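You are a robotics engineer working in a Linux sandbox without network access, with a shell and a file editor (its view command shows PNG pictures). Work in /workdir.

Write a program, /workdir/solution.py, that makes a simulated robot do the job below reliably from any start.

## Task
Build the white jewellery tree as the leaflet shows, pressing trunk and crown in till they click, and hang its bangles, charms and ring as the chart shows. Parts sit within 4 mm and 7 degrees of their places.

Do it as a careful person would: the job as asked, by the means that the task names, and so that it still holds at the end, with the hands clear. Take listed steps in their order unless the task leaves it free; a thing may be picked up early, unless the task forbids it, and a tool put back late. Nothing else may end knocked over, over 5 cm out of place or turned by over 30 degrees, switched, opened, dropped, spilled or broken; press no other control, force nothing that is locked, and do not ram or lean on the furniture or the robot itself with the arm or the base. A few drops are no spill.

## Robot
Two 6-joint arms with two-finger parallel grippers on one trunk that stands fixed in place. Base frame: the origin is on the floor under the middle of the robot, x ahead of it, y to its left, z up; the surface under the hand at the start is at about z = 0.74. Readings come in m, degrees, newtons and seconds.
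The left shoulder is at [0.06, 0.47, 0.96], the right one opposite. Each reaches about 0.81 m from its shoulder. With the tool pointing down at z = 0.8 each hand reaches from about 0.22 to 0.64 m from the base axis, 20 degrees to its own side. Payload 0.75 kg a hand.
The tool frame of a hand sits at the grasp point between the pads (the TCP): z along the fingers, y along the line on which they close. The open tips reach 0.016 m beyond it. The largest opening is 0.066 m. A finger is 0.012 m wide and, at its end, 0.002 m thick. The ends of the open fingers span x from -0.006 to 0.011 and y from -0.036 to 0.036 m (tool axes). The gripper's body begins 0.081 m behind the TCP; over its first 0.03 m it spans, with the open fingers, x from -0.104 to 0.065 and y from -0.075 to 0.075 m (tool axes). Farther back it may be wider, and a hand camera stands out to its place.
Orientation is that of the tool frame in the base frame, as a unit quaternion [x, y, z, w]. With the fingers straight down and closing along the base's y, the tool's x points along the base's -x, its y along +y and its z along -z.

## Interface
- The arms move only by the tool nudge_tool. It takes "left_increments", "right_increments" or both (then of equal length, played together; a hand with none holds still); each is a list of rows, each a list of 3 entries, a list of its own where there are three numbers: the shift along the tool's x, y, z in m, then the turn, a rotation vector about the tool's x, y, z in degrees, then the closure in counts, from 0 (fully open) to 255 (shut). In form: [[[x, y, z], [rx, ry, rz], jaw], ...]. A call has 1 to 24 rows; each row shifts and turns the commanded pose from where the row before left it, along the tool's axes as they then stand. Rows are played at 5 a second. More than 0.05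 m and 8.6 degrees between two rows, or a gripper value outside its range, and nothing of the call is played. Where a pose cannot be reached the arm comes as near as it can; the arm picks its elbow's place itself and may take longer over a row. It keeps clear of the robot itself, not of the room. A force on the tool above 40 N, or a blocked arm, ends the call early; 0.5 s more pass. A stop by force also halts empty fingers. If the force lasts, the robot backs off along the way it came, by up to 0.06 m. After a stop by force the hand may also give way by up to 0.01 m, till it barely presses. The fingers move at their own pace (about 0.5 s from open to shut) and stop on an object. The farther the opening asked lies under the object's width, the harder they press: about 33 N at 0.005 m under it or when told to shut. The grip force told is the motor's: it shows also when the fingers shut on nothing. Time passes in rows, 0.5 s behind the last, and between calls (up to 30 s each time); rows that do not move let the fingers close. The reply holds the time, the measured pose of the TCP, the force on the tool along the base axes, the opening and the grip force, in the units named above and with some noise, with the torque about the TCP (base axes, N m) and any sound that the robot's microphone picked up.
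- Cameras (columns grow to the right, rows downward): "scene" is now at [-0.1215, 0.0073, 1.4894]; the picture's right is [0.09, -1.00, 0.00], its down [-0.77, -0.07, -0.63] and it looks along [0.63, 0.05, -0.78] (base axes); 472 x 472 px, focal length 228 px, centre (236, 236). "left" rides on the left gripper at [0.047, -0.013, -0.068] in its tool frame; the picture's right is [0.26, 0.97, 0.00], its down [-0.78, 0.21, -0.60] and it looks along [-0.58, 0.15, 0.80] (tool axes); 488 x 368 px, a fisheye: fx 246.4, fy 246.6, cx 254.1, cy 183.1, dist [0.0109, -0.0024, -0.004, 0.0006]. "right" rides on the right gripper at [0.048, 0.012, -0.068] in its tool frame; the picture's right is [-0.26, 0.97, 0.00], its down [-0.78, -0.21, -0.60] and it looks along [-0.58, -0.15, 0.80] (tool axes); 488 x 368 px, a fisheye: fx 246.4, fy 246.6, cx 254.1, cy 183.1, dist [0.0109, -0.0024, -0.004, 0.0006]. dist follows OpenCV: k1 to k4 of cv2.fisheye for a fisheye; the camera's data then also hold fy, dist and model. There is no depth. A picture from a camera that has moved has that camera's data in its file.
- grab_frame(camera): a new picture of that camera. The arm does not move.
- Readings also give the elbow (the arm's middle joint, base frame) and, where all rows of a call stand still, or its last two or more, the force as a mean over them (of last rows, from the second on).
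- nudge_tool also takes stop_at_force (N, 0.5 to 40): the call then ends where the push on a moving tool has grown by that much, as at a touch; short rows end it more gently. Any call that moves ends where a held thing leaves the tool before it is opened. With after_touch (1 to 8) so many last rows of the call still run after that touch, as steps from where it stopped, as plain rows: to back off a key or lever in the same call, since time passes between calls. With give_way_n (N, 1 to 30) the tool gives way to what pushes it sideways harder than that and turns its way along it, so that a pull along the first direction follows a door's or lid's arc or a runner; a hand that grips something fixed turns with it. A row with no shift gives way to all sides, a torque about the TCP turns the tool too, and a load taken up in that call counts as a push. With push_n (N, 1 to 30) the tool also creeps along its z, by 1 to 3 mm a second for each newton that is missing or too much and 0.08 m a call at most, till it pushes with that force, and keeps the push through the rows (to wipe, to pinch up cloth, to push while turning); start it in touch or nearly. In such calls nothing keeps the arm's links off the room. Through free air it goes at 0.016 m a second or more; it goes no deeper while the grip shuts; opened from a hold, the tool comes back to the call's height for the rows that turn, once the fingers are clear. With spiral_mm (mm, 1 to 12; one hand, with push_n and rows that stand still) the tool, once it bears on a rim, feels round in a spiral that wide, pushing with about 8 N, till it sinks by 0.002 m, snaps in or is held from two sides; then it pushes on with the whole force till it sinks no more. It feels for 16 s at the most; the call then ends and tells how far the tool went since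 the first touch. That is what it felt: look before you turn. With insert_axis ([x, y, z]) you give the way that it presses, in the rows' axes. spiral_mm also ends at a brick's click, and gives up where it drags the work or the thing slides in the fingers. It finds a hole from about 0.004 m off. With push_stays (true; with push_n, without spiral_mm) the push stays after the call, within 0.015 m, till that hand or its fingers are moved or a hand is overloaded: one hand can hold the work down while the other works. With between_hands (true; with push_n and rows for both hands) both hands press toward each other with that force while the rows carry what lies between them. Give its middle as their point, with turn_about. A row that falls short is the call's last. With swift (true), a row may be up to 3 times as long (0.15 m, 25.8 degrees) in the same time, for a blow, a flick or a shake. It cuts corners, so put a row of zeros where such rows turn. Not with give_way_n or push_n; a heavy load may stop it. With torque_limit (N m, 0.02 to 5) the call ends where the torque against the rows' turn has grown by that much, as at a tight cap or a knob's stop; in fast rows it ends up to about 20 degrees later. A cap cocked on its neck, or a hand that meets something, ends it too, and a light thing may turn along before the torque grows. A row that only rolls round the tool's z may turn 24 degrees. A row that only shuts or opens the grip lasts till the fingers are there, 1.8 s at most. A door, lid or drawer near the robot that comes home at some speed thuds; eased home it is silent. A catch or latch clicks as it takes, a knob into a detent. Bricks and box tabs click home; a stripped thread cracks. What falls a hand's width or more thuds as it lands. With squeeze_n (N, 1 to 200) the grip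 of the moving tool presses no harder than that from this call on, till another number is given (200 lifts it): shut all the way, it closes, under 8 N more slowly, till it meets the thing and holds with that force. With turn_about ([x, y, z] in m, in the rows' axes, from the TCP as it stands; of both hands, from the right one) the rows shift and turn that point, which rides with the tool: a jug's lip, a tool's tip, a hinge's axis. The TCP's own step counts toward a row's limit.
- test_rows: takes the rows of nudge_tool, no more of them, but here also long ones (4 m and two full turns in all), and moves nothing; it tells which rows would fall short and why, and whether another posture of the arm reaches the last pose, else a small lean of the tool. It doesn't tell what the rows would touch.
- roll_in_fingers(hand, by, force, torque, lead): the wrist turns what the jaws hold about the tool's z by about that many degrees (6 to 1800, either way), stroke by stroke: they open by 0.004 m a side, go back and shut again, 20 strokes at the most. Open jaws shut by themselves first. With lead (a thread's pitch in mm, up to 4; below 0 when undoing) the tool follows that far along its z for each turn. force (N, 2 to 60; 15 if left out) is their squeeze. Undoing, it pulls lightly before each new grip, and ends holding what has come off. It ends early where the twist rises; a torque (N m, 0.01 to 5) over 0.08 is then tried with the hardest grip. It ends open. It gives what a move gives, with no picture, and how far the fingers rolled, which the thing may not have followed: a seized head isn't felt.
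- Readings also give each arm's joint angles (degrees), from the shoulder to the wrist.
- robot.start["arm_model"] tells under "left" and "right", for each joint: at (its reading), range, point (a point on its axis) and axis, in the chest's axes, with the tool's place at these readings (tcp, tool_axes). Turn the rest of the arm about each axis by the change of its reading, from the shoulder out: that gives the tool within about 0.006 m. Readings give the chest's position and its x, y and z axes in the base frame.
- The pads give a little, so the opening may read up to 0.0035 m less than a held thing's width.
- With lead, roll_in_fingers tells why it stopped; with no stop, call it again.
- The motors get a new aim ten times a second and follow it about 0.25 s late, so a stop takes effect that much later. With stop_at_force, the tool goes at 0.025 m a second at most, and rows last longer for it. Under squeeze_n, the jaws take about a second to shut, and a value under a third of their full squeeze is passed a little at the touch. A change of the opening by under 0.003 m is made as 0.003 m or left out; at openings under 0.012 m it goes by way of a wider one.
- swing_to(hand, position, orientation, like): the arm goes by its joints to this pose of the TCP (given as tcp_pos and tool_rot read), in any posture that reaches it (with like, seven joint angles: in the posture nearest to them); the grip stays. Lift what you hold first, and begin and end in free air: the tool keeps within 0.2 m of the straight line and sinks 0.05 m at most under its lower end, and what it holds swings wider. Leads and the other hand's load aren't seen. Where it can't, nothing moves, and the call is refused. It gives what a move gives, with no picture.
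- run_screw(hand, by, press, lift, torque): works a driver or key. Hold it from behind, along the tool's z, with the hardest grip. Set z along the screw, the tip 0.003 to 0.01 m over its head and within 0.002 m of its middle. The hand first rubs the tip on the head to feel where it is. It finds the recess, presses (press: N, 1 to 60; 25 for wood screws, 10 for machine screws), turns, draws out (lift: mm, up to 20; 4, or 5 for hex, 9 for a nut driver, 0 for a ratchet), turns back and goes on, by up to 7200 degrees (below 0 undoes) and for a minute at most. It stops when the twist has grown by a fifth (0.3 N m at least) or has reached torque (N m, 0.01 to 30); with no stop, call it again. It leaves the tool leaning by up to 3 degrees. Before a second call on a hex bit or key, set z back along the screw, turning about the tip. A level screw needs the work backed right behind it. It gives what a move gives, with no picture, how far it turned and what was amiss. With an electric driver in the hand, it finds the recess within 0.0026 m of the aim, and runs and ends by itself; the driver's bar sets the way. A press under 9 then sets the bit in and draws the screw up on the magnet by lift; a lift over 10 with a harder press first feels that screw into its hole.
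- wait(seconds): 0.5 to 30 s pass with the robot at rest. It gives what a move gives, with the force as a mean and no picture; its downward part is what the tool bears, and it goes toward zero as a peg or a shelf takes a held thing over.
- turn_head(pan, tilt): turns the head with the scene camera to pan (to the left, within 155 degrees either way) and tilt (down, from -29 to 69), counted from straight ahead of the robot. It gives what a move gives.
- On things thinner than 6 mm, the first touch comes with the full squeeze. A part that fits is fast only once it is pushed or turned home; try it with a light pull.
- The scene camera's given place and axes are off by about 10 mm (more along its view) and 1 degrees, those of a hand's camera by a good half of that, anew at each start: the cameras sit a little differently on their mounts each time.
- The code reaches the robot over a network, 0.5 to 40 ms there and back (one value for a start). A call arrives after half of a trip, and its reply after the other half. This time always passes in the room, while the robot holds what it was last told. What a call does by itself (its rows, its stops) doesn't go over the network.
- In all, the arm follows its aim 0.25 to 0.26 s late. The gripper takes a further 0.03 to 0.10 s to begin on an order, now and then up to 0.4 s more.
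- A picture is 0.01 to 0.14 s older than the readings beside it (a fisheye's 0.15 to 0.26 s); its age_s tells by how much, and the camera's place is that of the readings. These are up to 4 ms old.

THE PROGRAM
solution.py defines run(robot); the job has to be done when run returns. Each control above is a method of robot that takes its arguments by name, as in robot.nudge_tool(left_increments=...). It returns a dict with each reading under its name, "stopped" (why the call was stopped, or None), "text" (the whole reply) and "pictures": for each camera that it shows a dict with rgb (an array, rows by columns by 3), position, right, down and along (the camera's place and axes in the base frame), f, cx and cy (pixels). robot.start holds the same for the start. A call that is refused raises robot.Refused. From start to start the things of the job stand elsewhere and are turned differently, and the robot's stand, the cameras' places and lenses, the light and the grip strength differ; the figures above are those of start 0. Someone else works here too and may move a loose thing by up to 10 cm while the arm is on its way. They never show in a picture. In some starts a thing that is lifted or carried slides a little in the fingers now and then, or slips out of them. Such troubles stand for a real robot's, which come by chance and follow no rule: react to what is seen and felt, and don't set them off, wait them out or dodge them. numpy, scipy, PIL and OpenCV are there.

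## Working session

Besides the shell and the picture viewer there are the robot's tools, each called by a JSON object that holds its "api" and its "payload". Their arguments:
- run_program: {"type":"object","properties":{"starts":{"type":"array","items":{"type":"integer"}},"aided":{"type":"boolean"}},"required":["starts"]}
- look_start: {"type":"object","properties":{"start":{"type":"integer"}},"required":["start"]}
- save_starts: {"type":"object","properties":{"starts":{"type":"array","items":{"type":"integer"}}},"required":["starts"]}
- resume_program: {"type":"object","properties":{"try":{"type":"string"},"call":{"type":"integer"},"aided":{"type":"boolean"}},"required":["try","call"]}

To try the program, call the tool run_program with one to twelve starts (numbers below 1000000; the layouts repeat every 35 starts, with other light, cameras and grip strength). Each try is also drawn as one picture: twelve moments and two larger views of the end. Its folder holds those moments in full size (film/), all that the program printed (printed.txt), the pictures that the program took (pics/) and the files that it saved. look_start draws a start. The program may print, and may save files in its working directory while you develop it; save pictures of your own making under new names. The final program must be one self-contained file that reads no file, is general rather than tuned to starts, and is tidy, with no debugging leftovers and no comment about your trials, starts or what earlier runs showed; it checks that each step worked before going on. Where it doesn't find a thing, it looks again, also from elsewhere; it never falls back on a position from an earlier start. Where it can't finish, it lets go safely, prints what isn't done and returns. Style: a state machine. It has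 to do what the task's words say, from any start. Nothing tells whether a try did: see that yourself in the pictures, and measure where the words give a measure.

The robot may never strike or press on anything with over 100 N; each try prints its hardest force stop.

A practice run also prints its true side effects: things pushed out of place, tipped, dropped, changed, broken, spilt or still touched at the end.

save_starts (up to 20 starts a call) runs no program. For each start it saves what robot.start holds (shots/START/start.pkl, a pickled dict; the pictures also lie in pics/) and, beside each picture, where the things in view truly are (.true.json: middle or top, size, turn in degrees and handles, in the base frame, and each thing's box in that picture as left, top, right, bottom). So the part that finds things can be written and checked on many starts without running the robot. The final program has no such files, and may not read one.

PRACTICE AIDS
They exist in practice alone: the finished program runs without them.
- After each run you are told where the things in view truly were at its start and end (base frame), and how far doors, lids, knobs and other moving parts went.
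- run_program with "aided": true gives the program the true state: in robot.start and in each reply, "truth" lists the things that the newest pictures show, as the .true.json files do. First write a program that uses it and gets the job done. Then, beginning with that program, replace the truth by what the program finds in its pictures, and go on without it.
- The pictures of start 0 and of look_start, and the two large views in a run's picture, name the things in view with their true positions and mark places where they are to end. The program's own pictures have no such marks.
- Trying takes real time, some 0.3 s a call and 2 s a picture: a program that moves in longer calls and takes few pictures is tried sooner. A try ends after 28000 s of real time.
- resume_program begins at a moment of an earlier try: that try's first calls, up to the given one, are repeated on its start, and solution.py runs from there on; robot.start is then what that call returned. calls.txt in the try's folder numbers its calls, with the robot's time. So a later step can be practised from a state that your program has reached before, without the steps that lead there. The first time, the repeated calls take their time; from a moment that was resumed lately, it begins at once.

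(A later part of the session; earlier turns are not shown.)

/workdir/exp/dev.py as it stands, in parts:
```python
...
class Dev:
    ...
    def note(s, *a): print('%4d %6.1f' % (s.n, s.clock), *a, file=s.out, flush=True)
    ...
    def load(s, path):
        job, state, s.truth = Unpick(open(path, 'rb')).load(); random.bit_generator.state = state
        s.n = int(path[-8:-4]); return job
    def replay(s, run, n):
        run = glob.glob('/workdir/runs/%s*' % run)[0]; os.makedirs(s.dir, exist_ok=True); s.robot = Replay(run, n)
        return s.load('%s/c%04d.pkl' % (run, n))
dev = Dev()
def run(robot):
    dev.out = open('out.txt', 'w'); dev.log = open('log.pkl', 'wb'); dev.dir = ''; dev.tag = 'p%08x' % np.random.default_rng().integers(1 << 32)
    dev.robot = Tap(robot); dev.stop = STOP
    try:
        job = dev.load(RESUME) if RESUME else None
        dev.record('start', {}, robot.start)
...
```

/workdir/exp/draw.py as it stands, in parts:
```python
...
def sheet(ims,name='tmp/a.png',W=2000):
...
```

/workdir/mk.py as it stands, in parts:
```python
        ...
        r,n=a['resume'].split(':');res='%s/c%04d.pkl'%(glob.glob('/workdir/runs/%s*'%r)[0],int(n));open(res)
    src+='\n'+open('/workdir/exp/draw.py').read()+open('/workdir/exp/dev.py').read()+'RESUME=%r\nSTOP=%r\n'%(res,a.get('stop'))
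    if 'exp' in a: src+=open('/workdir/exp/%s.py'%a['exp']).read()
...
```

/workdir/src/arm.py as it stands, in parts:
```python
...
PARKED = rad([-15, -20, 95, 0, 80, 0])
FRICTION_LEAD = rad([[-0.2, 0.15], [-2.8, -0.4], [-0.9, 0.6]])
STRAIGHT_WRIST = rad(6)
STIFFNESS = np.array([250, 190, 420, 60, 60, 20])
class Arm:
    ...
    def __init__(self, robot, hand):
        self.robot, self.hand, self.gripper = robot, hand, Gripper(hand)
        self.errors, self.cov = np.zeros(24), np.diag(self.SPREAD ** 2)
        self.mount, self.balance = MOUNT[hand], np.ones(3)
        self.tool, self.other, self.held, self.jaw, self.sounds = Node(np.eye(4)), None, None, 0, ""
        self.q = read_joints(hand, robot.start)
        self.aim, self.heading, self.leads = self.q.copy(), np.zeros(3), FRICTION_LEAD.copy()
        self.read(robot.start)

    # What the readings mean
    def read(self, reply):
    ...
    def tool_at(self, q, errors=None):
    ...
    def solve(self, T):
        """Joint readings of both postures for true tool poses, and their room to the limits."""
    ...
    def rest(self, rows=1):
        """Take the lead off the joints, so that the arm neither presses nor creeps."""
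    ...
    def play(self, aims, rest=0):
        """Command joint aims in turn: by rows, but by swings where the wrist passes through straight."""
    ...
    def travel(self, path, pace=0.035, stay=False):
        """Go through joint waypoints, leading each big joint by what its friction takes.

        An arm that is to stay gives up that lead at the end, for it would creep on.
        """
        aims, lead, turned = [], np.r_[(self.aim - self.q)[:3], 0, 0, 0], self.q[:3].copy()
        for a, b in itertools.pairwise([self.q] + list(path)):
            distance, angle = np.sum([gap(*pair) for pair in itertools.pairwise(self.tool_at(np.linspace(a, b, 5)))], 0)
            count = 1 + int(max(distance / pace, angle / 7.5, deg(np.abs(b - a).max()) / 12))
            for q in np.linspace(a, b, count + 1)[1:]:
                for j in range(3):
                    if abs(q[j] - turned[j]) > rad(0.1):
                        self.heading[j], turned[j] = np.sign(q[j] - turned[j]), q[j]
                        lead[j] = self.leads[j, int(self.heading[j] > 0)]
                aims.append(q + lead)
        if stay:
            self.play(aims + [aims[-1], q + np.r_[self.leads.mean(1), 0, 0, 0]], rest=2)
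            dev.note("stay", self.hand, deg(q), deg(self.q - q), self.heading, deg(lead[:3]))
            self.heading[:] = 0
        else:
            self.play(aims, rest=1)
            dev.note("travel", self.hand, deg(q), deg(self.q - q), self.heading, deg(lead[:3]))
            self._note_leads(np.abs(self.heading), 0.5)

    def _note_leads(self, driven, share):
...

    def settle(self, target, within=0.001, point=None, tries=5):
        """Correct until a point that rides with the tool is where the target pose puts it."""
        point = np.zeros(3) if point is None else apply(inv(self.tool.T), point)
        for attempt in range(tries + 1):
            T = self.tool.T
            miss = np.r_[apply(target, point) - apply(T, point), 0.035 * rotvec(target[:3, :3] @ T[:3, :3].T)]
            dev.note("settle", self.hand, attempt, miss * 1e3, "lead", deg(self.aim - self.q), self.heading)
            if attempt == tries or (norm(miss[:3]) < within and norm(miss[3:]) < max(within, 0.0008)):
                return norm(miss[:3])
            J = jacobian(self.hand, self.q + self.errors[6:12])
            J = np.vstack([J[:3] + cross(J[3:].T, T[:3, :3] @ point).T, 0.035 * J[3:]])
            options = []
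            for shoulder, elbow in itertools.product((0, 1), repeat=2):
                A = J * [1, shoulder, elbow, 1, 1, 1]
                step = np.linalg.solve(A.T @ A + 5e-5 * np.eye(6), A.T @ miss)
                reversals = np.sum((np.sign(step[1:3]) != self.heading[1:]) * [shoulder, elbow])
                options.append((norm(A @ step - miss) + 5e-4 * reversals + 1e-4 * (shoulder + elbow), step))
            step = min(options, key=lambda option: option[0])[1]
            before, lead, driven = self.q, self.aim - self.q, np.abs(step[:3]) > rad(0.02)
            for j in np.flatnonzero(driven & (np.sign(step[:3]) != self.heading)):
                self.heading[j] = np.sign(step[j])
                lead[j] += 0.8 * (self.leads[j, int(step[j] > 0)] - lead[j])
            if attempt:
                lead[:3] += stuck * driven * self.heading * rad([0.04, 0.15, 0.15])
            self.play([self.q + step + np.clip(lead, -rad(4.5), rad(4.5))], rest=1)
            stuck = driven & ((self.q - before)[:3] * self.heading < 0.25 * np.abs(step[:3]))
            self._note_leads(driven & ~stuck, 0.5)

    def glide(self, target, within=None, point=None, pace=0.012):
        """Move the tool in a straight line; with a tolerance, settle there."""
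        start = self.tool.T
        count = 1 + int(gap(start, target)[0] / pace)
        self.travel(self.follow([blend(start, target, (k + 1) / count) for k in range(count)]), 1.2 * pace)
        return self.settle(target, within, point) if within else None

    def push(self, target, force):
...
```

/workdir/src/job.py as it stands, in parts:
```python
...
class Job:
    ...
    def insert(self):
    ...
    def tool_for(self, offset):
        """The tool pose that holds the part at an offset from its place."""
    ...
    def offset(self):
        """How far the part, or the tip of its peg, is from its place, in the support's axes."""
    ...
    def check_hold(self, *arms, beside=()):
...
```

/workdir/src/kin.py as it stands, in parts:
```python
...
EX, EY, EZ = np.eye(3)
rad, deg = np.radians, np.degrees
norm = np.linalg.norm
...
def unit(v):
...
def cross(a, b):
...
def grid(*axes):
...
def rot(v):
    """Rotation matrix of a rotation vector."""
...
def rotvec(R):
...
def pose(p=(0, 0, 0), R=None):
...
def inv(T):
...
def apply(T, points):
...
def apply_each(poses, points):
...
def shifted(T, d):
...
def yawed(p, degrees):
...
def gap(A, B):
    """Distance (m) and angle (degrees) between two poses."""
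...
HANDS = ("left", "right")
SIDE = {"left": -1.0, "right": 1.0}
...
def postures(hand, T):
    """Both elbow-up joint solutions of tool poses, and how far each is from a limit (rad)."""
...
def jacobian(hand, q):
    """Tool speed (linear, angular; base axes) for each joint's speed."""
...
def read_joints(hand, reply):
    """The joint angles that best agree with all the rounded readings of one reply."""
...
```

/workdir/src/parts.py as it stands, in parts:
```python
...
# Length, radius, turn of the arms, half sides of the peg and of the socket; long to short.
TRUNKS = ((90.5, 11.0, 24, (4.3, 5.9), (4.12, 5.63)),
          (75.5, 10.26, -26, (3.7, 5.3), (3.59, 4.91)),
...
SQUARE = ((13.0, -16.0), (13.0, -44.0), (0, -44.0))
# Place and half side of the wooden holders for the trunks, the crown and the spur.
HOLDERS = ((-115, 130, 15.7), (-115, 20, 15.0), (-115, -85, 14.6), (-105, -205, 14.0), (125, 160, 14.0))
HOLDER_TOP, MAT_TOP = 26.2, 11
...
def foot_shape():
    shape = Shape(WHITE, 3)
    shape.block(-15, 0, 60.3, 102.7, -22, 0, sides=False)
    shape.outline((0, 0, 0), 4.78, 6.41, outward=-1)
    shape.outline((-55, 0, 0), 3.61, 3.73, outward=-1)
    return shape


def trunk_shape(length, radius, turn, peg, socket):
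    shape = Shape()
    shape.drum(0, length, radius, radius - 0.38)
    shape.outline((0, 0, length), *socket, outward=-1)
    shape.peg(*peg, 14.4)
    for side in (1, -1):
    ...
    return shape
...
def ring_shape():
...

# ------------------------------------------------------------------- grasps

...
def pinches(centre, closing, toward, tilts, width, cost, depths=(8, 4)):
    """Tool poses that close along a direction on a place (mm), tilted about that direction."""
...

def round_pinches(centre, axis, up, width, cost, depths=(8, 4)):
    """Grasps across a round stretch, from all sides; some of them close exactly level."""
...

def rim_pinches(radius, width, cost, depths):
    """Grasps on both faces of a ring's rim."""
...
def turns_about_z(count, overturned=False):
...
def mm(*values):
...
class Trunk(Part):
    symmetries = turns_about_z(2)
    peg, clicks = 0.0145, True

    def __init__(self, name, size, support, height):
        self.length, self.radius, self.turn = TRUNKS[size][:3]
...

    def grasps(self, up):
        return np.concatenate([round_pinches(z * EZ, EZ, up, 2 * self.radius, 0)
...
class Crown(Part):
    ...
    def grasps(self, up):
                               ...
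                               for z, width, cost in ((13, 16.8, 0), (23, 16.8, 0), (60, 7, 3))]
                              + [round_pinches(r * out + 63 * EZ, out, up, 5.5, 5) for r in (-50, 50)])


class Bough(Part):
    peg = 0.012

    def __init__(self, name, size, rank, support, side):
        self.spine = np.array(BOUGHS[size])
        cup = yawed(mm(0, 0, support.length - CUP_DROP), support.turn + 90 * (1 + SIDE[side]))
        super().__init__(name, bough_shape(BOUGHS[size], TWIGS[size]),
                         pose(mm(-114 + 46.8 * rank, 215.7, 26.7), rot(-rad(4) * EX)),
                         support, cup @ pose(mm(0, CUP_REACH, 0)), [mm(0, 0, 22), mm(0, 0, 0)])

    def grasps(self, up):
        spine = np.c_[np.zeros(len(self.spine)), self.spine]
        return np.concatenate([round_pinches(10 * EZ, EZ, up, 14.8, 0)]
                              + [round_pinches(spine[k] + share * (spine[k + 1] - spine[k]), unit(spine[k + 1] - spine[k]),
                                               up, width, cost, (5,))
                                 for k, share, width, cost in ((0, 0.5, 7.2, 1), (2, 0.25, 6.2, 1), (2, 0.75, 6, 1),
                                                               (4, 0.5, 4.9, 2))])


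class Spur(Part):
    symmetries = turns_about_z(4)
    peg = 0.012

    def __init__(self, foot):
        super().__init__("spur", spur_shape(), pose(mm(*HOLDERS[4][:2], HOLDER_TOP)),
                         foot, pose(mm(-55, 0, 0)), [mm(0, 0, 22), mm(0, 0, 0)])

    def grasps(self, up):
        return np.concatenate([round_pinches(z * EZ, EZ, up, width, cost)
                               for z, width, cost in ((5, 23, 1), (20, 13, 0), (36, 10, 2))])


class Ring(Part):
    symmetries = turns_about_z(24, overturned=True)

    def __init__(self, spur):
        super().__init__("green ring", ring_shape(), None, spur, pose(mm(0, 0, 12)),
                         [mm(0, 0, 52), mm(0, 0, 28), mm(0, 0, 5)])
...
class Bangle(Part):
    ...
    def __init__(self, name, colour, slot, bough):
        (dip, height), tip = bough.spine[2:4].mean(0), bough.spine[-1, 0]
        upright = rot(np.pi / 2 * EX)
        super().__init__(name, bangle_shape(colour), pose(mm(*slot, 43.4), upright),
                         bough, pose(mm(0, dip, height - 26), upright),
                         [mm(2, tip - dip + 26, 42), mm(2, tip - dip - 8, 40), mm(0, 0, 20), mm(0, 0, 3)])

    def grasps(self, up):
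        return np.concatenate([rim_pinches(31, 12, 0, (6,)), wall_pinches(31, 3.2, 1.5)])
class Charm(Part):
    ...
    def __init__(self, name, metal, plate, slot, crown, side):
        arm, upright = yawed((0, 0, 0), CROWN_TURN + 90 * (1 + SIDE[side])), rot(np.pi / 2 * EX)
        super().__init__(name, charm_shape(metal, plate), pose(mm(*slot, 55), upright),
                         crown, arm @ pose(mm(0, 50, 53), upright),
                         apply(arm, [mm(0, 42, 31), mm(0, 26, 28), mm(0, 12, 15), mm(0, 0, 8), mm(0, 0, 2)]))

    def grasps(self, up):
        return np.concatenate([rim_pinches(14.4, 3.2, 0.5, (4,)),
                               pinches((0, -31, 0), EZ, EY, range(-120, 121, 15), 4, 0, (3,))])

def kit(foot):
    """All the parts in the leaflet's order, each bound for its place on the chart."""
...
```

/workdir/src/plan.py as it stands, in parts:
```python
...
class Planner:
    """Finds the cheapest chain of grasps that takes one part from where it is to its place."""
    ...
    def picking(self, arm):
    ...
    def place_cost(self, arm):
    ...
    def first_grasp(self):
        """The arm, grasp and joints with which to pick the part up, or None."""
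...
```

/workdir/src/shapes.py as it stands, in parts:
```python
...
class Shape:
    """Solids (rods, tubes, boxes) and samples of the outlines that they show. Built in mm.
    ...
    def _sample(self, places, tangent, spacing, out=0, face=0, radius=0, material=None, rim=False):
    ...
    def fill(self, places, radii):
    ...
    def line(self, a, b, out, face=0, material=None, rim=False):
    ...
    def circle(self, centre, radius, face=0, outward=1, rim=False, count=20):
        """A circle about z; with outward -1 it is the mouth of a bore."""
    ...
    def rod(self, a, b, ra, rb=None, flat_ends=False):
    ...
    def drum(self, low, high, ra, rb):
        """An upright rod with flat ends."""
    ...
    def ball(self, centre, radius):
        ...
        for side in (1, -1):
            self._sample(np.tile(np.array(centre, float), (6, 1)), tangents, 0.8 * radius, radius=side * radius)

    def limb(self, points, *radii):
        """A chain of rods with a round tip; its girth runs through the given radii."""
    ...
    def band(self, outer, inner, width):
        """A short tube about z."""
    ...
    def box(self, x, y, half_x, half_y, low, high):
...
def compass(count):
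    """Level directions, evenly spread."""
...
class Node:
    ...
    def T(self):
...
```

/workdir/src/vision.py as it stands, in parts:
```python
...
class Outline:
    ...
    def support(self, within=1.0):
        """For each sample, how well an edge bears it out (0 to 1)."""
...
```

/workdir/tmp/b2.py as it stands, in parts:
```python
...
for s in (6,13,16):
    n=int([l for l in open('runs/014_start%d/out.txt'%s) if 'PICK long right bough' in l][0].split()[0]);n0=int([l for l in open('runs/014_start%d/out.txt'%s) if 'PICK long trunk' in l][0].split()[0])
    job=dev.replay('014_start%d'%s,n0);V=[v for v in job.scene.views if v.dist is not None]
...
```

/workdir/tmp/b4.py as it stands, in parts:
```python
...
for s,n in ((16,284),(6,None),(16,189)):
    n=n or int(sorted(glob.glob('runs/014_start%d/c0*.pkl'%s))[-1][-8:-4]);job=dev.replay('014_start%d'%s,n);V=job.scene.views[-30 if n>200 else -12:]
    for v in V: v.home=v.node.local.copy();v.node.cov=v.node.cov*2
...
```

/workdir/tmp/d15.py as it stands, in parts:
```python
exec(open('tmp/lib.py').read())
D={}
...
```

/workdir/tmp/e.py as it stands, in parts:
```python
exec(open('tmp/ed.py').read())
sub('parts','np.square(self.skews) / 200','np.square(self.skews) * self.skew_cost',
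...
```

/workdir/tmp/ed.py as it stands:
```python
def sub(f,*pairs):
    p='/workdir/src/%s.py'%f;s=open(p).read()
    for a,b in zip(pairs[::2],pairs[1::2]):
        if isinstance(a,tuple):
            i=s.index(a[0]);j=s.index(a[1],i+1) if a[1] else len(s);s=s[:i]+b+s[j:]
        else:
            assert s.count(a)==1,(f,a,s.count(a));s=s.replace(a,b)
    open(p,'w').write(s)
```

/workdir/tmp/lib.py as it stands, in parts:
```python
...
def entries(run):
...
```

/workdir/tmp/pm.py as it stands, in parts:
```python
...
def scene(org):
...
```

```bash
cd /workdir && cat > tmp/t.py <<'E'
exec(open('tmp/ed.py').read())
sub('parts',("TRUNKS = (","# Place and half side"),'''TRUNKS = ((89.8, 11.0, 24, (4.3, 5.9), (4.12, 5.63)),
          (75.3, 10.27, -26, (3.7, 5.3), (3.59, 4.91)),
          (60.0, 9.5, 22, (3.2, 4.7), (3.06, 4.26)))
CUP_REACH, CUP_DROP, CROWN_TURN, PEG = 38, 15.5, -31, 14.5
# Each bough's stem, and how far out its dip lies; all boughs are alike from their dips on.
BOUGHS = ((((0, 11.7, 23.1), (0, 31.9, 27.9), (0, 55.6, 29.3)), 79.5),
          (((0, 11.1, 22.4), (0, 24.5, 27.6), (0, 38.1, 29.7)), 61.1),
          (((0, 6.9, 18.0), (0, 18.5, 28.0), (0, 22.4, 29.4)), 45.3))
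DIP_HEIGHT = 26.2
BOUGH_END = ((0, -14.4, 0), (0, 14.4, 0), (0, 28.0, 9.1), (-1.8, 36.5, 17.0), (-2.0, 42.7, 24.0), (-1.3, 49.5, 33.0))
TWIGS = (((0.8, 26.1, 7.1), (5.8, 43.4, 9.0), (7.2, 50.6, 12.2)),
         ((-1.2, -53.7, 3.2), (-2.5, -48.7, 11.7), (-4.5, -46.4, 25.5)))
CROWN_ARM = ((0, 31.7), (10.4, 48.1), (18.3, 56.7), (29.7, 64.5), (39.9, 61.9), (56.8, 62.2), (68.5, 71.1), (76.6, 81.0))
CROWN_TWIG = ((2.3, -0.6, 72.7), (-8.7, 4.8, 89.2), (-11.7, 6.7, 99.3))
HEART = ((3.1, -16.4), (9.4, -16.5), (14.0, -19.5), (15.0, -24.7), (12.9, -29.4), (0, -42.0))
SQUARE = ((6.2, -16.8), (13.3, -16.8), (13.3, -43.2), (0, -43.2))
''',
"""    shape.outline((0, 0, 0), 4.78, 6.41, outward=-1)
    shape.outline((-55, 0, 0), 3.61, 3.73, outward=-1)""","""    shape.outline((0, 0, 0), 4.78, 6.41, outward=-1)
    shape.outline((-55, 0, 0), 3.65, 3.65, outward=-1)""",
("    shape.peg(*peg, 14.4)","# ------------------------------------------------------------------- grasps"),'''    shape.peg(*peg, PEG)
    for side in (1, -1):
        out = side * rot(EZ * rad(turn))[:, 1]
        cup, bend = CUP_REACH * out + (length - CUP_DROP) * EZ, 24.5 * out + (length - 43.3) * EZ
        shape.rod(cup, cup - 19 * EZ, 8.1, flat_ends=True)
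        shape.rod(cup - 19 * EZ, cup - 24.2 * EZ, 8.1, 4.9)
        shape.circle(cup, 8.1, EZ)
        shape.outline(cup, 3.55, 3.55, turn, -1)
        shape.rod((length - 51.5) * EZ, bend, 4.92)
        shape.rod(bend, cup - 21.3 * EZ, 4.92)
    return shape


def crown_shape():
    shape = Shape()
    shape.rod((0, 0, 0), (0, 0, 31.7), 8.65, 8.37, flat_ends=True)
    shape.circle(np.zeros(3), 8.65)
    shape.ball((0, 0, 31.7), 8.37)
    shape.limb(np.outer((31.7, 60, 85, 108.5), EZ), 4.02, 3.6, 2.63, 2.53)
    shape.peg(2.9, 4.1, PEG)
    for turn in (CROWN_TURN, CROWN_TURN + 180):
        side = yawed((0, 0, 0), turn)
        shape.limb(apply(side, np.insert(CROWN_ARM, 0, 0, axis=1)), 3.95, 2.57, 2.03)
        shape.limb(apply(side, CROWN_TWIG), 1.77)
    return shape


def bough_shape(spine, twigs):
    shape = Shape()
    shape.rod((0, 0, 0), spine[0], 7.75, 7.12, flat_ends=True)
    shape.circle(np.zeros(3), 7.75)
    shape.ball(spine[0], 7.12)
    shape.peg(3.27, 3.27, PEG)
    shape.limb(spine, 6.0, 3.93, 3.8, 3.45, 2.95, 3.14, 2.87, 2.69, 2.25, 2.46)
    for twig in twigs:
        shape.limb(twig, 1.62, 1.82)
    return shape


def spur_shape():
    shape = Shape()
    shape.drum(0, 7.3, 11.5, 11.5)
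    shape.beads = np.zeros((0, 4))
    shape.fill(7.7 * compass(12) + 3.65 * EZ, 4.1)
    shape.limb(np.outer((7.3, 30, 43.3), EZ), 6.93, 6.25, 3.7)
    shape.peg(3.27, 3.27, PEG)
    return shape


def band_shape(colour, *size):
    shape = Shape(colour)
    shape.band(*size)
    return shape


def charm_shape(metal, plate):
    shape = band_shape(metal, 15.7, 13.8, 3.6)
    shape.box(0, -25, 10, 7, -2, 2)
    outline = np.array(plate + tuple((-x, y) for x, y in plate[-2::-1]))
    for a, b in itertools.pairwise(np.insert(outline, 2, 0, axis=1)):
        shape.fill(0.88 * np.linspace(a, b, 2 + int(norm(b - a) / 5))[1:] - 3.5 * EY, 2.2)
        for face in (EZ, -EZ):
            shape.line(a + 2.2 * face, b + 2.2 * face, unit(cross(EZ, b - a)), face, ANY, rim=True)
    shape.fill(grid((-5, 0, 5), (-23, -28, -33), [0]), 2.2)
    return shape


''',
"""    peg, clicks = 0.0145, True

    def __init__(self, name, size""","""    peg, clicks = PEG / 1e3, True

    def __init__(self, name, size""",
"    peg, clicks = 0.0145, True","    peg, clicks = PEG / 1e3, True",
"r * out + 63 * EZ, out, up, 5.5, 5) for r in (-50, 50)","r * out + 62 * EZ, out, up, 5.5, 5) for r in (-48, 48)",
("class Bough(","class Ring("),'''class Bough(Part):
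    peg = PEG / 1e3

    def __init__(self, name, size, rank, support, side):
        stem, reach = BOUGHS[size]
        self.dip = np.array([0, reach, DIP_HEIGHT])
        self.spine = np.vstack([12 * EZ, stem, self.dip + BOUGH_END])
        cup = yawed(mm(0, 0, support.length - CUP_DROP), support.turn + 90 * (1 + SIDE[side]))
        super().__init__(name, bough_shape(self.spine, [self.dip + twig for twig in TWIGS[:2 - size]]),
                         pose(mm(-115.4 + 47.2 * rank, 215.8, 27.6), rot(-rad(3.3) * EX)),
                         support, cup @ pose(mm(0, CUP_REACH, 0)), [mm(0, 0, 24), mm(0, 0, 0)])

    def grasps(self, up):
        grasps = [round_pinches(9 * EZ, EZ, up, 14.8, 0, (6, 3), step=7.5)]
        for y, width, cost, step in ((11, 8, 1, 7.5), (18, 7.6, 1, 15), (self.dip[1] - 7, 6.2, 1, 15),
                                     (self.dip[1] + 7, 6.2, 1, 15), (self.dip[1] + 39, 5, 2, 15)):
            a, b = np.transpose([np.interp([y - 2, y + 2], self.spine[:, 1], values) for values in self.spine.T])
            grasps.append(round_pinches((a + b) / 2, unit(b - a), up, width, cost, (5,), step))
        return np.concatenate(grasps)


class Spur(Part):
    symmetries = turns_about_z(4)
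    peg = PEG / 1e3

    def __init__(self, foot):
        super().__init__("spur", spur_shape(), pose(mm(*HOLDERS[4][:2], HOLDER_TOP)),
                         foot, pose(mm(-55, 0, 0)), [mm(0, 0, 24), mm(0, 0, 0)])

    def grasps(self, up):
        return np.concatenate([round_pinches(z * EZ, EZ, up, width, cost)
                               for z, width, cost in ((4, 23, 3), (22, 13, 0), (29, 12.5, 0), (37, 10, 2))])


''',
("def round_pinches(","def rim_pinches"),'''def round_pinches(centre, axis, up, width, cost, depths=(8, 4), step=15):
    """Grasps across a round stretch, from all sides; some of them close exactly level."""
    level = unit(cross(axis, up + [0, 2e-3, 3e-3]))
    tilts = [tilt for tilt in np.arange(-165, 166, step) if abs(tilt) >= 15]
    return np.concatenate([pinches(centre, rot(axis * turn) @ level, -axis, tilts, width, cost, depths)
                           for turn in rad(np.arange(0, 180, step))])


''',
'ring_shape(), None, spur, pose(mm(0, 0, 12))','band_shape(GREEN, 12.2, 9.25, 9.2), None, spur, pose(mm(0, 0, 12.3))',
("        (dip, height), tip = bough","    def grasps"),'''        upright = rot(np.pi / 2 * EX)
        super().__init__(name, band_shape(colour, 32.26, 29.54, 11.1), pose(mm(*slot, 43), upright),
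                         bough, pose((bough.dip - 26.3 * EZ) / 1e3, upright),
                         [mm(2, 76, 44), mm(2, 42, 42), mm(0, 0, 20), mm(0, 0, 3)])

''',
"pose(mm(*slot, 55), upright)","pose(mm(*slot, 54.5), upright)",
"pose(mm(0, 50, 53), upright)","pose(mm(0, 48.5, 51), upright)",
"[mm(0, 42, 31), mm(0, 26, 28), mm(0, 12, 15), mm(0, 0, 8), mm(0, 0, 2)]","[mm(0, 44, 31), mm(0, 27, 28), mm(0, 13, 15), mm(0, 0, 8), mm(0, 0, 2)]",
"rim_pinches(14.4, 3.2, 0.5, (4,))","rim_pinches(14.7, 4.4, 0.5, (4,))",
"pinches((0, -31, 0), EZ, EY, range(-120, 121, 15), 4, 0, (3,))","pinches((0, -30, 0), EZ, EY, range(-120, 121, 15), 4.4, 0, (3,))")
sub('shapes',"""            self._sample(np.tile(np.array(centre, float), (6, 1)), tangents, 0.8 * radius, radius=side * radius)
""","""            self._sample(np.tile(np.array(centre, float), (6, 1)), tangents, 0.8 * radius, radius=side * radius)
        self.fill([centre], radius)
""")
E
python3 tmp/t.py
cat > tmp/t.py <<'E'
exec(open('tmp/lib.py').read())
for s in (16,13):
  n=int([l for l in open('runs/014_start%d/out.txt'%s) if 'PICK long right bough' in l][0].split()[0])
  job=dev.replay('014_start%d'%s,n);sc=job.scene;sc.parts=kit(sc.foot)
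  for p in sc.parts:
    if p.slot is not None: p.local=sc.tray.T@p.slot;p.found=True
  for p in sc.parts[:4]: p.parent=p.support;p.local=p.seat
  for a in sc.arms: a.q=PARKED.copy();a.tool.local=a.tool_at(a.q)
  for p in sc.parts[4:10]:
    t=time.time();pl=Planner(sc,p);pin=apply_each(pl.grasps['T'],mm(3,0,10)[None])[:,0]*1e3;t1=time.time()-t
    for arm in sc.arms:
        c=pl.place_cost(arm);k=pl.picking(arm)[0]
        print(p.name,arm.hand,' | '.join('%s %d %.1f both %d %.1f'%(nm,np.isfinite(c[m]).sum(),c[m].min(),np.isfinite((c+k)[m]).sum(),(c+k)[m].min()) for nm,m in (('hub',pin[:,1]<6),('neck',(pin[:,1]>6)&(pin[:,1]<14)),('18',(pin[:,1]>14)&(pin[:,1]<22)))))
    arm,g,q=pl.first_grasp();print('   ->',arm.hand,pl.cost.round(1),apply(g['T'],mm(3,0,10))*1e3,g['T'][:3,2],g['T'][:3,0],len(pl.grasps),'%.1f %.1f'%(t1,time.time()-t))
    p.parent=p.support;p.local=p.seat
E
python3 tmp/t.py
```

```text
long right bough left hub 0 inf both 0 inf | neck 0 inf both 0 inf | 18 0 inf both 0 inf
long right bough right hub 0 inf both 0 inf | neck 1 8.5 both 0 inf | 18 3 5.5 both 0 inf
   -> left 15.6 [-0.35 72.5  26.55] [ 0.71 -0.   -0.71] [ 0.  1. -0.] 2586 0.2 2.1
long left bough left hub 4 3.1 both 4 6.1 | neck 5 5.5 both 5 6.8 | 18 10 4.5 both 3 5.7
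long left bough right hub 0 inf both 0 inf | neck 0 inf both 0 inf | 18 10 5.0 both 0 inf
   -> left 5.7 [-0.09 18.27 25.01] [ 0.18 -0.53 -0.83] [ 0.18  0.85 -0.5 ] 2586 0.2 1.3
medium right bough left hub 2 7.5 both 0 inf | neck 0 inf both 0 inf | 18 27 4.5 both 0 inf
medium right bough right hub 41 1.8 both 0 inf | neck 2 4.7 both 0 inf | 18 42 4.6 both 0 inf
   -> left 14.0 [-0.13 68.23 26.67] [ 0.25 -0.26 -0.93] [ 0.07  0.97 -0.25] 2752 0.2 2.0
medium left bough left hub 0 inf both 0 inf | neck 0 inf both 0 inf | 18 13 5.0 both 7 5.6
medium left bough right hub 0 inf both 0 inf | neck 0 inf both 0 inf | 18 0 inf both 0 inf
   -> left 5.6 [-0.12 18.33 25.44] [ 0.25 -0.65 -0.72] [-0.43 -0.74  0.52] 2752 0.1 0.8
short right bough left hub 0 inf both 0 inf | neck 0 inf both 0 inf | 18 0 inf both 0 inf
short right bough right hub 4 2.7 both 0 inf | neck 2 5.7 both 0 inf | 18 1 5.0 both 0 inf
   -> left 13.7 [-1.76 84.16 46.49] [-0.23  0.29 -0.93] [ 0.16 -0.93 -0.33] 3227 0.1 1.7
short left bough left hub 55 2.1 both 27 6.2 | neck 63 4.4 both 8 5.5 | 18 20 3.1 both 16 4.0
short left bough right hub 0 inf both 0 inf | neck 65 4.3 both 0 inf | 18 0 inf both 0 inf
   -> left 4.0 [ 0.   18.22 27.64] [ 0.   -0.44 -0.9 ] [ 0.    0.9  -0.44] 3227 0.2 1.1
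long right bough left hub 0 inf both 0 inf | neck 0 inf both 0 inf | 18 0 inf both 0 inf
long right bough right hub 0 inf both 0 inf | neck 0 inf both 0 inf | 18 3 5.4 both 0 inf
   -> left 15.3 [-0.31 72.25 26.51] [ 0.61  0.5  -0.61] [ 0.35 -0.87 -0.35] 2586 0.2 1.9
long left bough left hub 4 3.0 both 4 6.0 | neck 5 5.5 both 5 6.9 | 18 4 4.6 both 3 5.4
long left bough right hub 0 inf both 0 inf | neck 0 inf both 0 inf | 18 10 5.3 both 0 inf
   -> left 5.4 [-0.06 18.37 24.93] [ 0.13 -0.73 -0.67] [-0.22 -0.68  0.7 ] 2586 0.2 1.0
medium right bough left hub 0 inf both 0 inf | neck 0 inf both 0 inf | 18 13 4.5 both 0 inf
medium right bough right hub 41 1.8 both 0 inf | neck 2 4.7 both 0 inf | 18 42 4.0 both 0 inf
   -> left 13.8 [-0.13 68.23 26.67] [ 0.25 -0.26 -0.93] [ 0.07  0.97 -0.25] 2752 0.2 1.8
medium left bough left hub 0 inf both 0 inf | neck 0 inf both 0 inf | 18 11 5.1 both 5 5.7
medium left bough right hub 0 inf both 0 inf | neck 0 inf both 0 inf | 18 0 inf both 0 inf
   -> left 5.7 [-0.37 18.15 25.37] [ 0.75 -0.31 -0.58] [-0.43 -0.9  -0.08] 2752 0.2 0.7
short right bough left hub 0 inf both 0 inf | neck 0 inf both 0 inf | 18 0 inf both 0 inf
short right bough right hub 0 inf both 0 inf | neck 1 7.9 both 0 inf | 18 0 inf both 0 inf
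   -> left 16.0 [-2.11 84.67 46.26] [ 0.46 -0.75 -0.48] [-0.75 -0.03 -0.66] 3227 0.2 1.4
short left bough left hub 31 2.1 both 3 8.8 | neck 38 4.5 both 0 inf | 18 8 3.1 both 2 5.6
short left bough right hub 1 6.3 both 0 inf | neck 68 4.2 both 0 inf | 18 0 inf both 0 inf
   -> left 5.2 [-0.11 38.55 26.62] [ 0.22 -0.5  -0.84] [ 0.13  0.87 -0.48] 3227 0.2 0.8
```

```bash
cd /workdir && cat > tmp/w.py <<'E'
exec(open('tmp/lib.py').read())
def track(run):
    cmd={};q={};out=[];clock=0
    for e in entries(run):
        r=e['rep']
        if e['name']=='grab_frame' or isinstance(r,str): continue
        for h in HANDS:
            qn=read_joints(h,r)
            if e['name']=='swing_to' and e['args']['hand']==h: cmd[h]=pose(e['args']['position'],Rotation.from_quat(e['args']['orientation']).as_matrix())
            rows=e['args'].get(h+'_increments')
            if rows and h in cmd:
                def ik(T): c=postures(h,T)[0];return c[norm(c-qn,axis=1).argmin()]
                a0=ik(cmd[h])
                for p,w,j in rows: cmd[h]=cmd[h]@pose(p,rot(rad(w)))
                out.append(dict(n=e['n'],h=h,rows=len(rows),moving=sum(norm(p)+norm(w)>0 for p,w,j in rows),a0=a0,a=ik(cmd[h]),q0=q[h],q=qn,f=r[h+'_contact_force'],dt=r['clock']-clock))
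            q[h]=qn
        clock=r['clock']
    return out
E
cat > tmp/t.py <<'E'
exec(open('tmp/w.py').read())
O=sum([track('014_start%d'%s) for s in (6,13,16)],[])
S=[o for o in O if o['rows']==2 and o['moving']==1 and np.abs(o['a']-o['a0']).max()<rad(4)]
ims=[]
for j in range(6):
    im=np.full((500,600,3),255,'u1');sx,sy=(150,300) if j not in(1,2) else (80,70)
    cv2.line(im,(0,250),(600,250),(180,)*3);cv2.line(im,(300,0),(300,500),(180,)*3)
    for o in S: cv2.circle(im,(int(300+sx*deg(o['a']-o['a0'])[j]),int(250-sy*deg(o['q']-o['a'])[j])),2,(255,0,0) if o['h']=='left' else (0,0,255),-1)
    cv2.putText(im,'q%d err vs step; %d,%d px/deg'%(j+1,sx,sy),(5,20),0,.6,(0,0,0));ims.append(im)
sheet(ims);print(len(S),deg(np.std([o['q']-o['a'] for o in S],0)),deg(np.mean([o['q']-o['a'] for o in S],0)))
for j in (3,4,5): print(np.corrcoef([(o['q']-o['a'])[j] for o in S],[(o['q0']-o['a0'])[j] for o in S])[0,1])
E
python3 tmp/t.py
```

```text
243 [0.23 1.15 0.55 0.47 0.34 0.48] [-0.02  0.53  0.05 -0.09 -0.    0.09]
0.5104743049661893
0.6035584172270588
0.611142772815411
```

View /workdir/tmp/a.png

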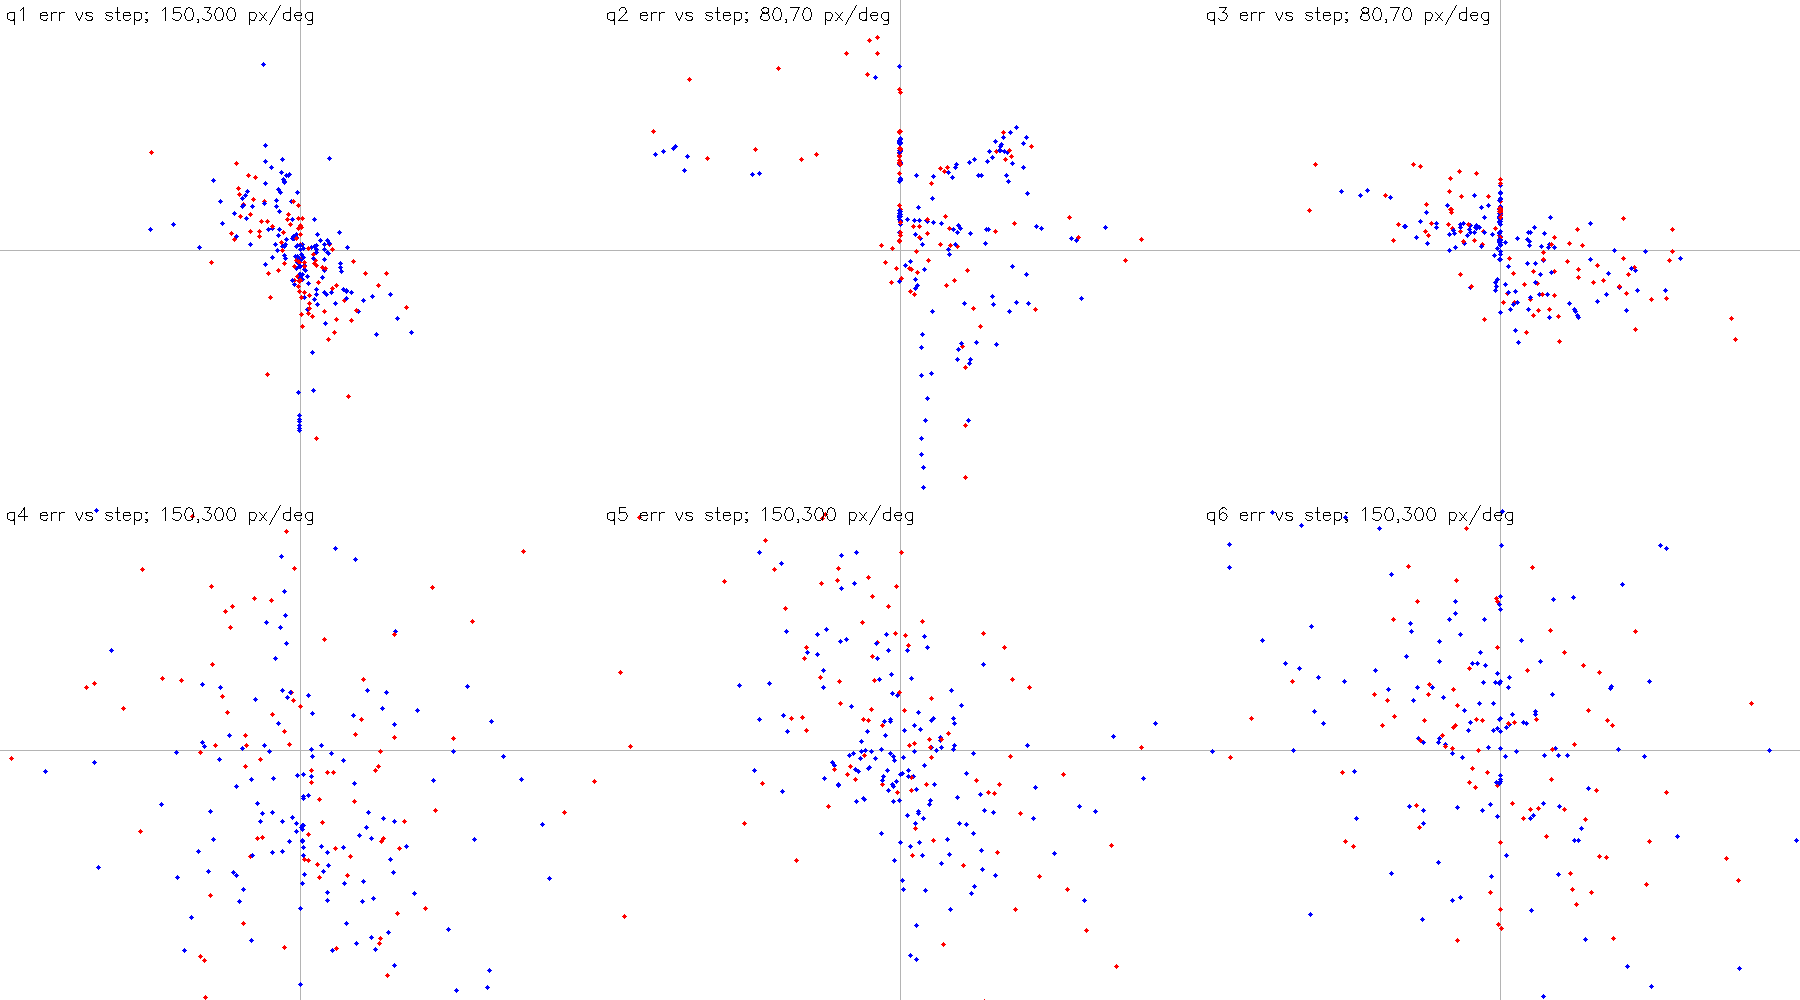

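```bash
cd /workdir && cat > tmp/t.py <<'E'
exec(open('tmp/ed.py').read())
sub('arm',("    def settle(","    def glide("),'''    def _miss(self, target, point):
        T = self.tool.T
        return np.r_[apply(target, point) - apply(T, point), 0.035 * rotvec(target[:3, :3] @ T[:3, :3].T)]

    def correct(self, target, point):
        """One small step that brings a point of the tool's frame to where a target pose puts it.

        The shoulder and elbow are rough when they turn back, so the wrist stands in where it can.
        """
        miss, J = self._miss(target, point), jacobian(self.hand, self.q + self.errors[6:12])
        J = np.vstack([J[:3] + cross(J[3:].T, self.tool.T[:3, :3] @ point).T, 0.035 * J[3:]])
        options = []
        for shoulder, elbow in itertools.product((0, 1), repeat=2):
            A = J * [1, shoulder, elbow, 1, 1, 1]
            step = np.linalg.solve(A.T @ A + 5e-5 * np.eye(6), A.T @ miss)
            reversals = np.sum((np.sign(step[1:3]) != self.heading[1:]) * [shoulder, elbow])
            options.append((norm(A @ step - miss) + 5e-4 * reversals + 1e-4 * (shoulder + elbow), step))
        step = min(options, key=lambda option: option[0])[1]
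        before, lead, driven = self.q, (self.aim - self.q) * [1, 1, 1, 0.6, 0.6, 0.6], np.abs(step[:3]) > rad(0.02)
        for j in np.flatnonzero(driven):
            usual = self.leads[j, int(step[j] > 0)]
            if np.sign(step[j]) != self.heading[j]:
                self.heading[j], self.urge[j] = np.sign(step[j]), 0
                lead[j] += 0.8 * (usual - lead[j])
            else:
                lead[j] = usual + self.heading[j] * self.urge[j] * URGE[j]
        self.play([self.q + step + lead], rest=1)
        stuck = driven & ((self.q - before)[:3] * self.heading < 0.25 * np.abs(step[:3]))
        self.urge = stuck * np.minimum(self.urge + 1, 8)
        self._note_leads(driven & ~stuck, 0.6)
        dev.note("settle", self.hand, miss * 1e3, "step", deg(step[:3]), "got", deg(self.q - before)[:3], "lead", deg(self.aim - self.q), self.urge)

    def settle(self, target, within=0.001, point=None, tries=5):
        """Correct until a point that rides with the tool is where the target pose puts it."""
        point = np.zeros(3) if point is None else apply(inv(self.tool.T), point)
        for _ in range(tries):
            if norm(self._miss(target, point).reshape(2, 3), axis=1).max() < within:
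                break
            self.correct(target, point)

''',
"STRAIGHT_WRIST = rad(6)","URGE, STRAIGHT_WRIST = rad([0.04, 0.15, 0.15]), rad(6)",
"        self.read(robot.start)\n","        self.urge = np.zeros(3)\n        self.read(robot.start)\n",
"        return self.settle(target, within, point) if within else None\n","        if within:\n            self.settle(target, within, point)\n",
"        if stay:\n","        self.urge = np.zeros(3)\n        if stay:\n")
s=open('exp/dev.py').read()
s=s.replace("        s.n = int(path[-8:-4]); return job","""        s.n = int(path[-8:-4])
        for p, new in zip(job.scene.parts, kit(job.scene.foot)):
            for k, v in new.__dict__.items():
                if k in ('shape', 'slot', 'seat', 'way', 'spine', 'dip', 'length') or not hasattr(p, k): setattr(p, k, v)
        if s.robot is not None:
            fresh = Job(s.robot)
            for old, new in zip([job, job.scene] + job.scene.arms, [fresh, fresh.scene] + fresh.scene.arms):
                for k, v in new.__dict__.items():
                    if k == 'gripper' or not hasattr(old, k): setattr(old, k, v)
        return job""")
open('exp/dev.py','w').write(s)
E
python3 tmp/t.py; cat > exp/e9.py <<'E'
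def experiment(job):
    part, arm = job.part, job.holder
    def tip(): return apply(part.T, -part.peg * EZ)
    def state(tag):
        before = job.offset(); l0 = part.local
        job.check_hold(arm, arm.other, beside=[part.support])
        dev.note(tag, before * 1e3, job.offset() * 1e3, 'tilt', deg(rotvec(inv(part.goal) @ part.T)), 'slip', deg(rotvec(part.local @ inv(l0))), arm.reply[arm.hand + '_contact_force'], arm.urge)
    arm.glide(shifted(arm.tool.T, 0.004 * EZ)); state('first')
    for bias in ((0, 0), (0.8, 0), (0, -1.2), (-1.6, 0), (0, 2), (0, 0)):
        dev.note('BIAS', bias); b = mm(*bias, 0)
        arm.settle(job.tool_for((part.peg + 0.005) * EZ + b), 0.0015, tip()); state('hover')
        for k in range(13):
            h = job.offset()[2]
            if h < 0.0006 or arm.urge[1] > 3 or gap(part.goal, part.T)[1] > 8: break
            arm.correct(job.tool_for((h - (0.002 if h > 0.011 else 0.003)) * EZ + b * (h > 0.011)), apply(part.local, -part.peg * EZ)); state('down')
        arm.glide(shifted(arm.tool.T, (0.023 - job.offset()[2]) * EZ), pace=0.005); arm.rest(); state('out')
E
./mk.py exp=e9 resume=014_start16:250
```

```text
2126 lines
```

{"api": "resume_program", "payload": {"try": "014_start16", "call": 250}}

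```text
start 16: the program ran to its end; ended at 452 s after 250 calls; force stops 0; side effects: jt bough long is still touched; picture: runs/016_start16/film.png
truly, at the start (base frame, m): long bough middle [0.341, 0.281, 0.789], turned 90.0 degrees; purple resin bangle middle [0.575, -0.215, 0.783], turned 0.0 degrees; long bough middle [0.388, 0.281, 0.789], turned 90.0 degrees; teal resin bangle middle [0.575, -0.267, 0.783], turned 0.0 degrees; medium bough middle [0.435, 0.272, 0.789], turned 90.0 degrees; red resin bangle middle [0.575, -0.319, 0.783], turned 0.0 degrees; medium bough middle [0.482, 0.272, 0.789], turned 90.0 degrees; yellow resin bangle middle [0.483, -0.215, 0.783], turned 0.0 degrees; short bough middle [0.528, 0.263, 0.79], turned 90.0 degrees; blue resin bangle middle [0.483, -0.267, 0.783], turned 0.0 degrees; short bough middle [0.575, 0.263, 0.79], turned 90.0 degrees; orange resin bangle middle [0.483, -0.319, 0.783], turned 0.0 degrees; heart hoop charm middle [0.393, -0.3, 0.781], turned 0.0 degrees; square hoop charm middle [0.393, -0.345, 0.781], turned 0.0 degrees; ring spur middle [0.453, 0.151, 0.781], turned 83.0 degrees; green resin ring middle [0.268, -0.11, 0.745], turned 105.0 degrees
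truly, at the end (base frame, m): long bough middle [0.519, -0.091, 0.776], turned -35.0 degrees; purple resin bangle middle [0.575, -0.215, 0.783], turned 0.0 degrees; long bough middle [0.48, 0.095, 0.896], turned 111.0 degrees; teal resin bangle middle [0.575, -0.267, 0.783], turned 0.0 degrees; medium bough middle [0.435, 0.272, 0.789], turned 90.0 degrees; red resin bangle middle [0.575, -0.319, 0.783], turned 0.0 degrees; medium bough middle [0.482, 0.272, 0.789], turned 90.0 degrees; yellow resin bangle middle [0.483, -0.215, 0.783], turned 0.0 degrees; short bough middle [0.528, 0.262, 0.79], turned 90.0 degrees; blue resin bangle middle [0.483, -0.267, 0.783], turned 0.0 degrees; short bough middle [0.575, 0.262, 0.79], turned 90.0 degrees; ring spur middle [0.453, 0.151, 0.781], turned 83.0 degrees; green resin ring middle [0.268, -0.11, 0.745], turned 105.0 degrees; long trunk piece middle [0.513, -0.002, 0.81], turned -93.0 degrees; medium trunk piece middle [0.513, -0.002, 0.893], turned -93.0 degrees; short trunk piece middle [0.513, -0.002, 0.96], turned -93.0 degrees
```

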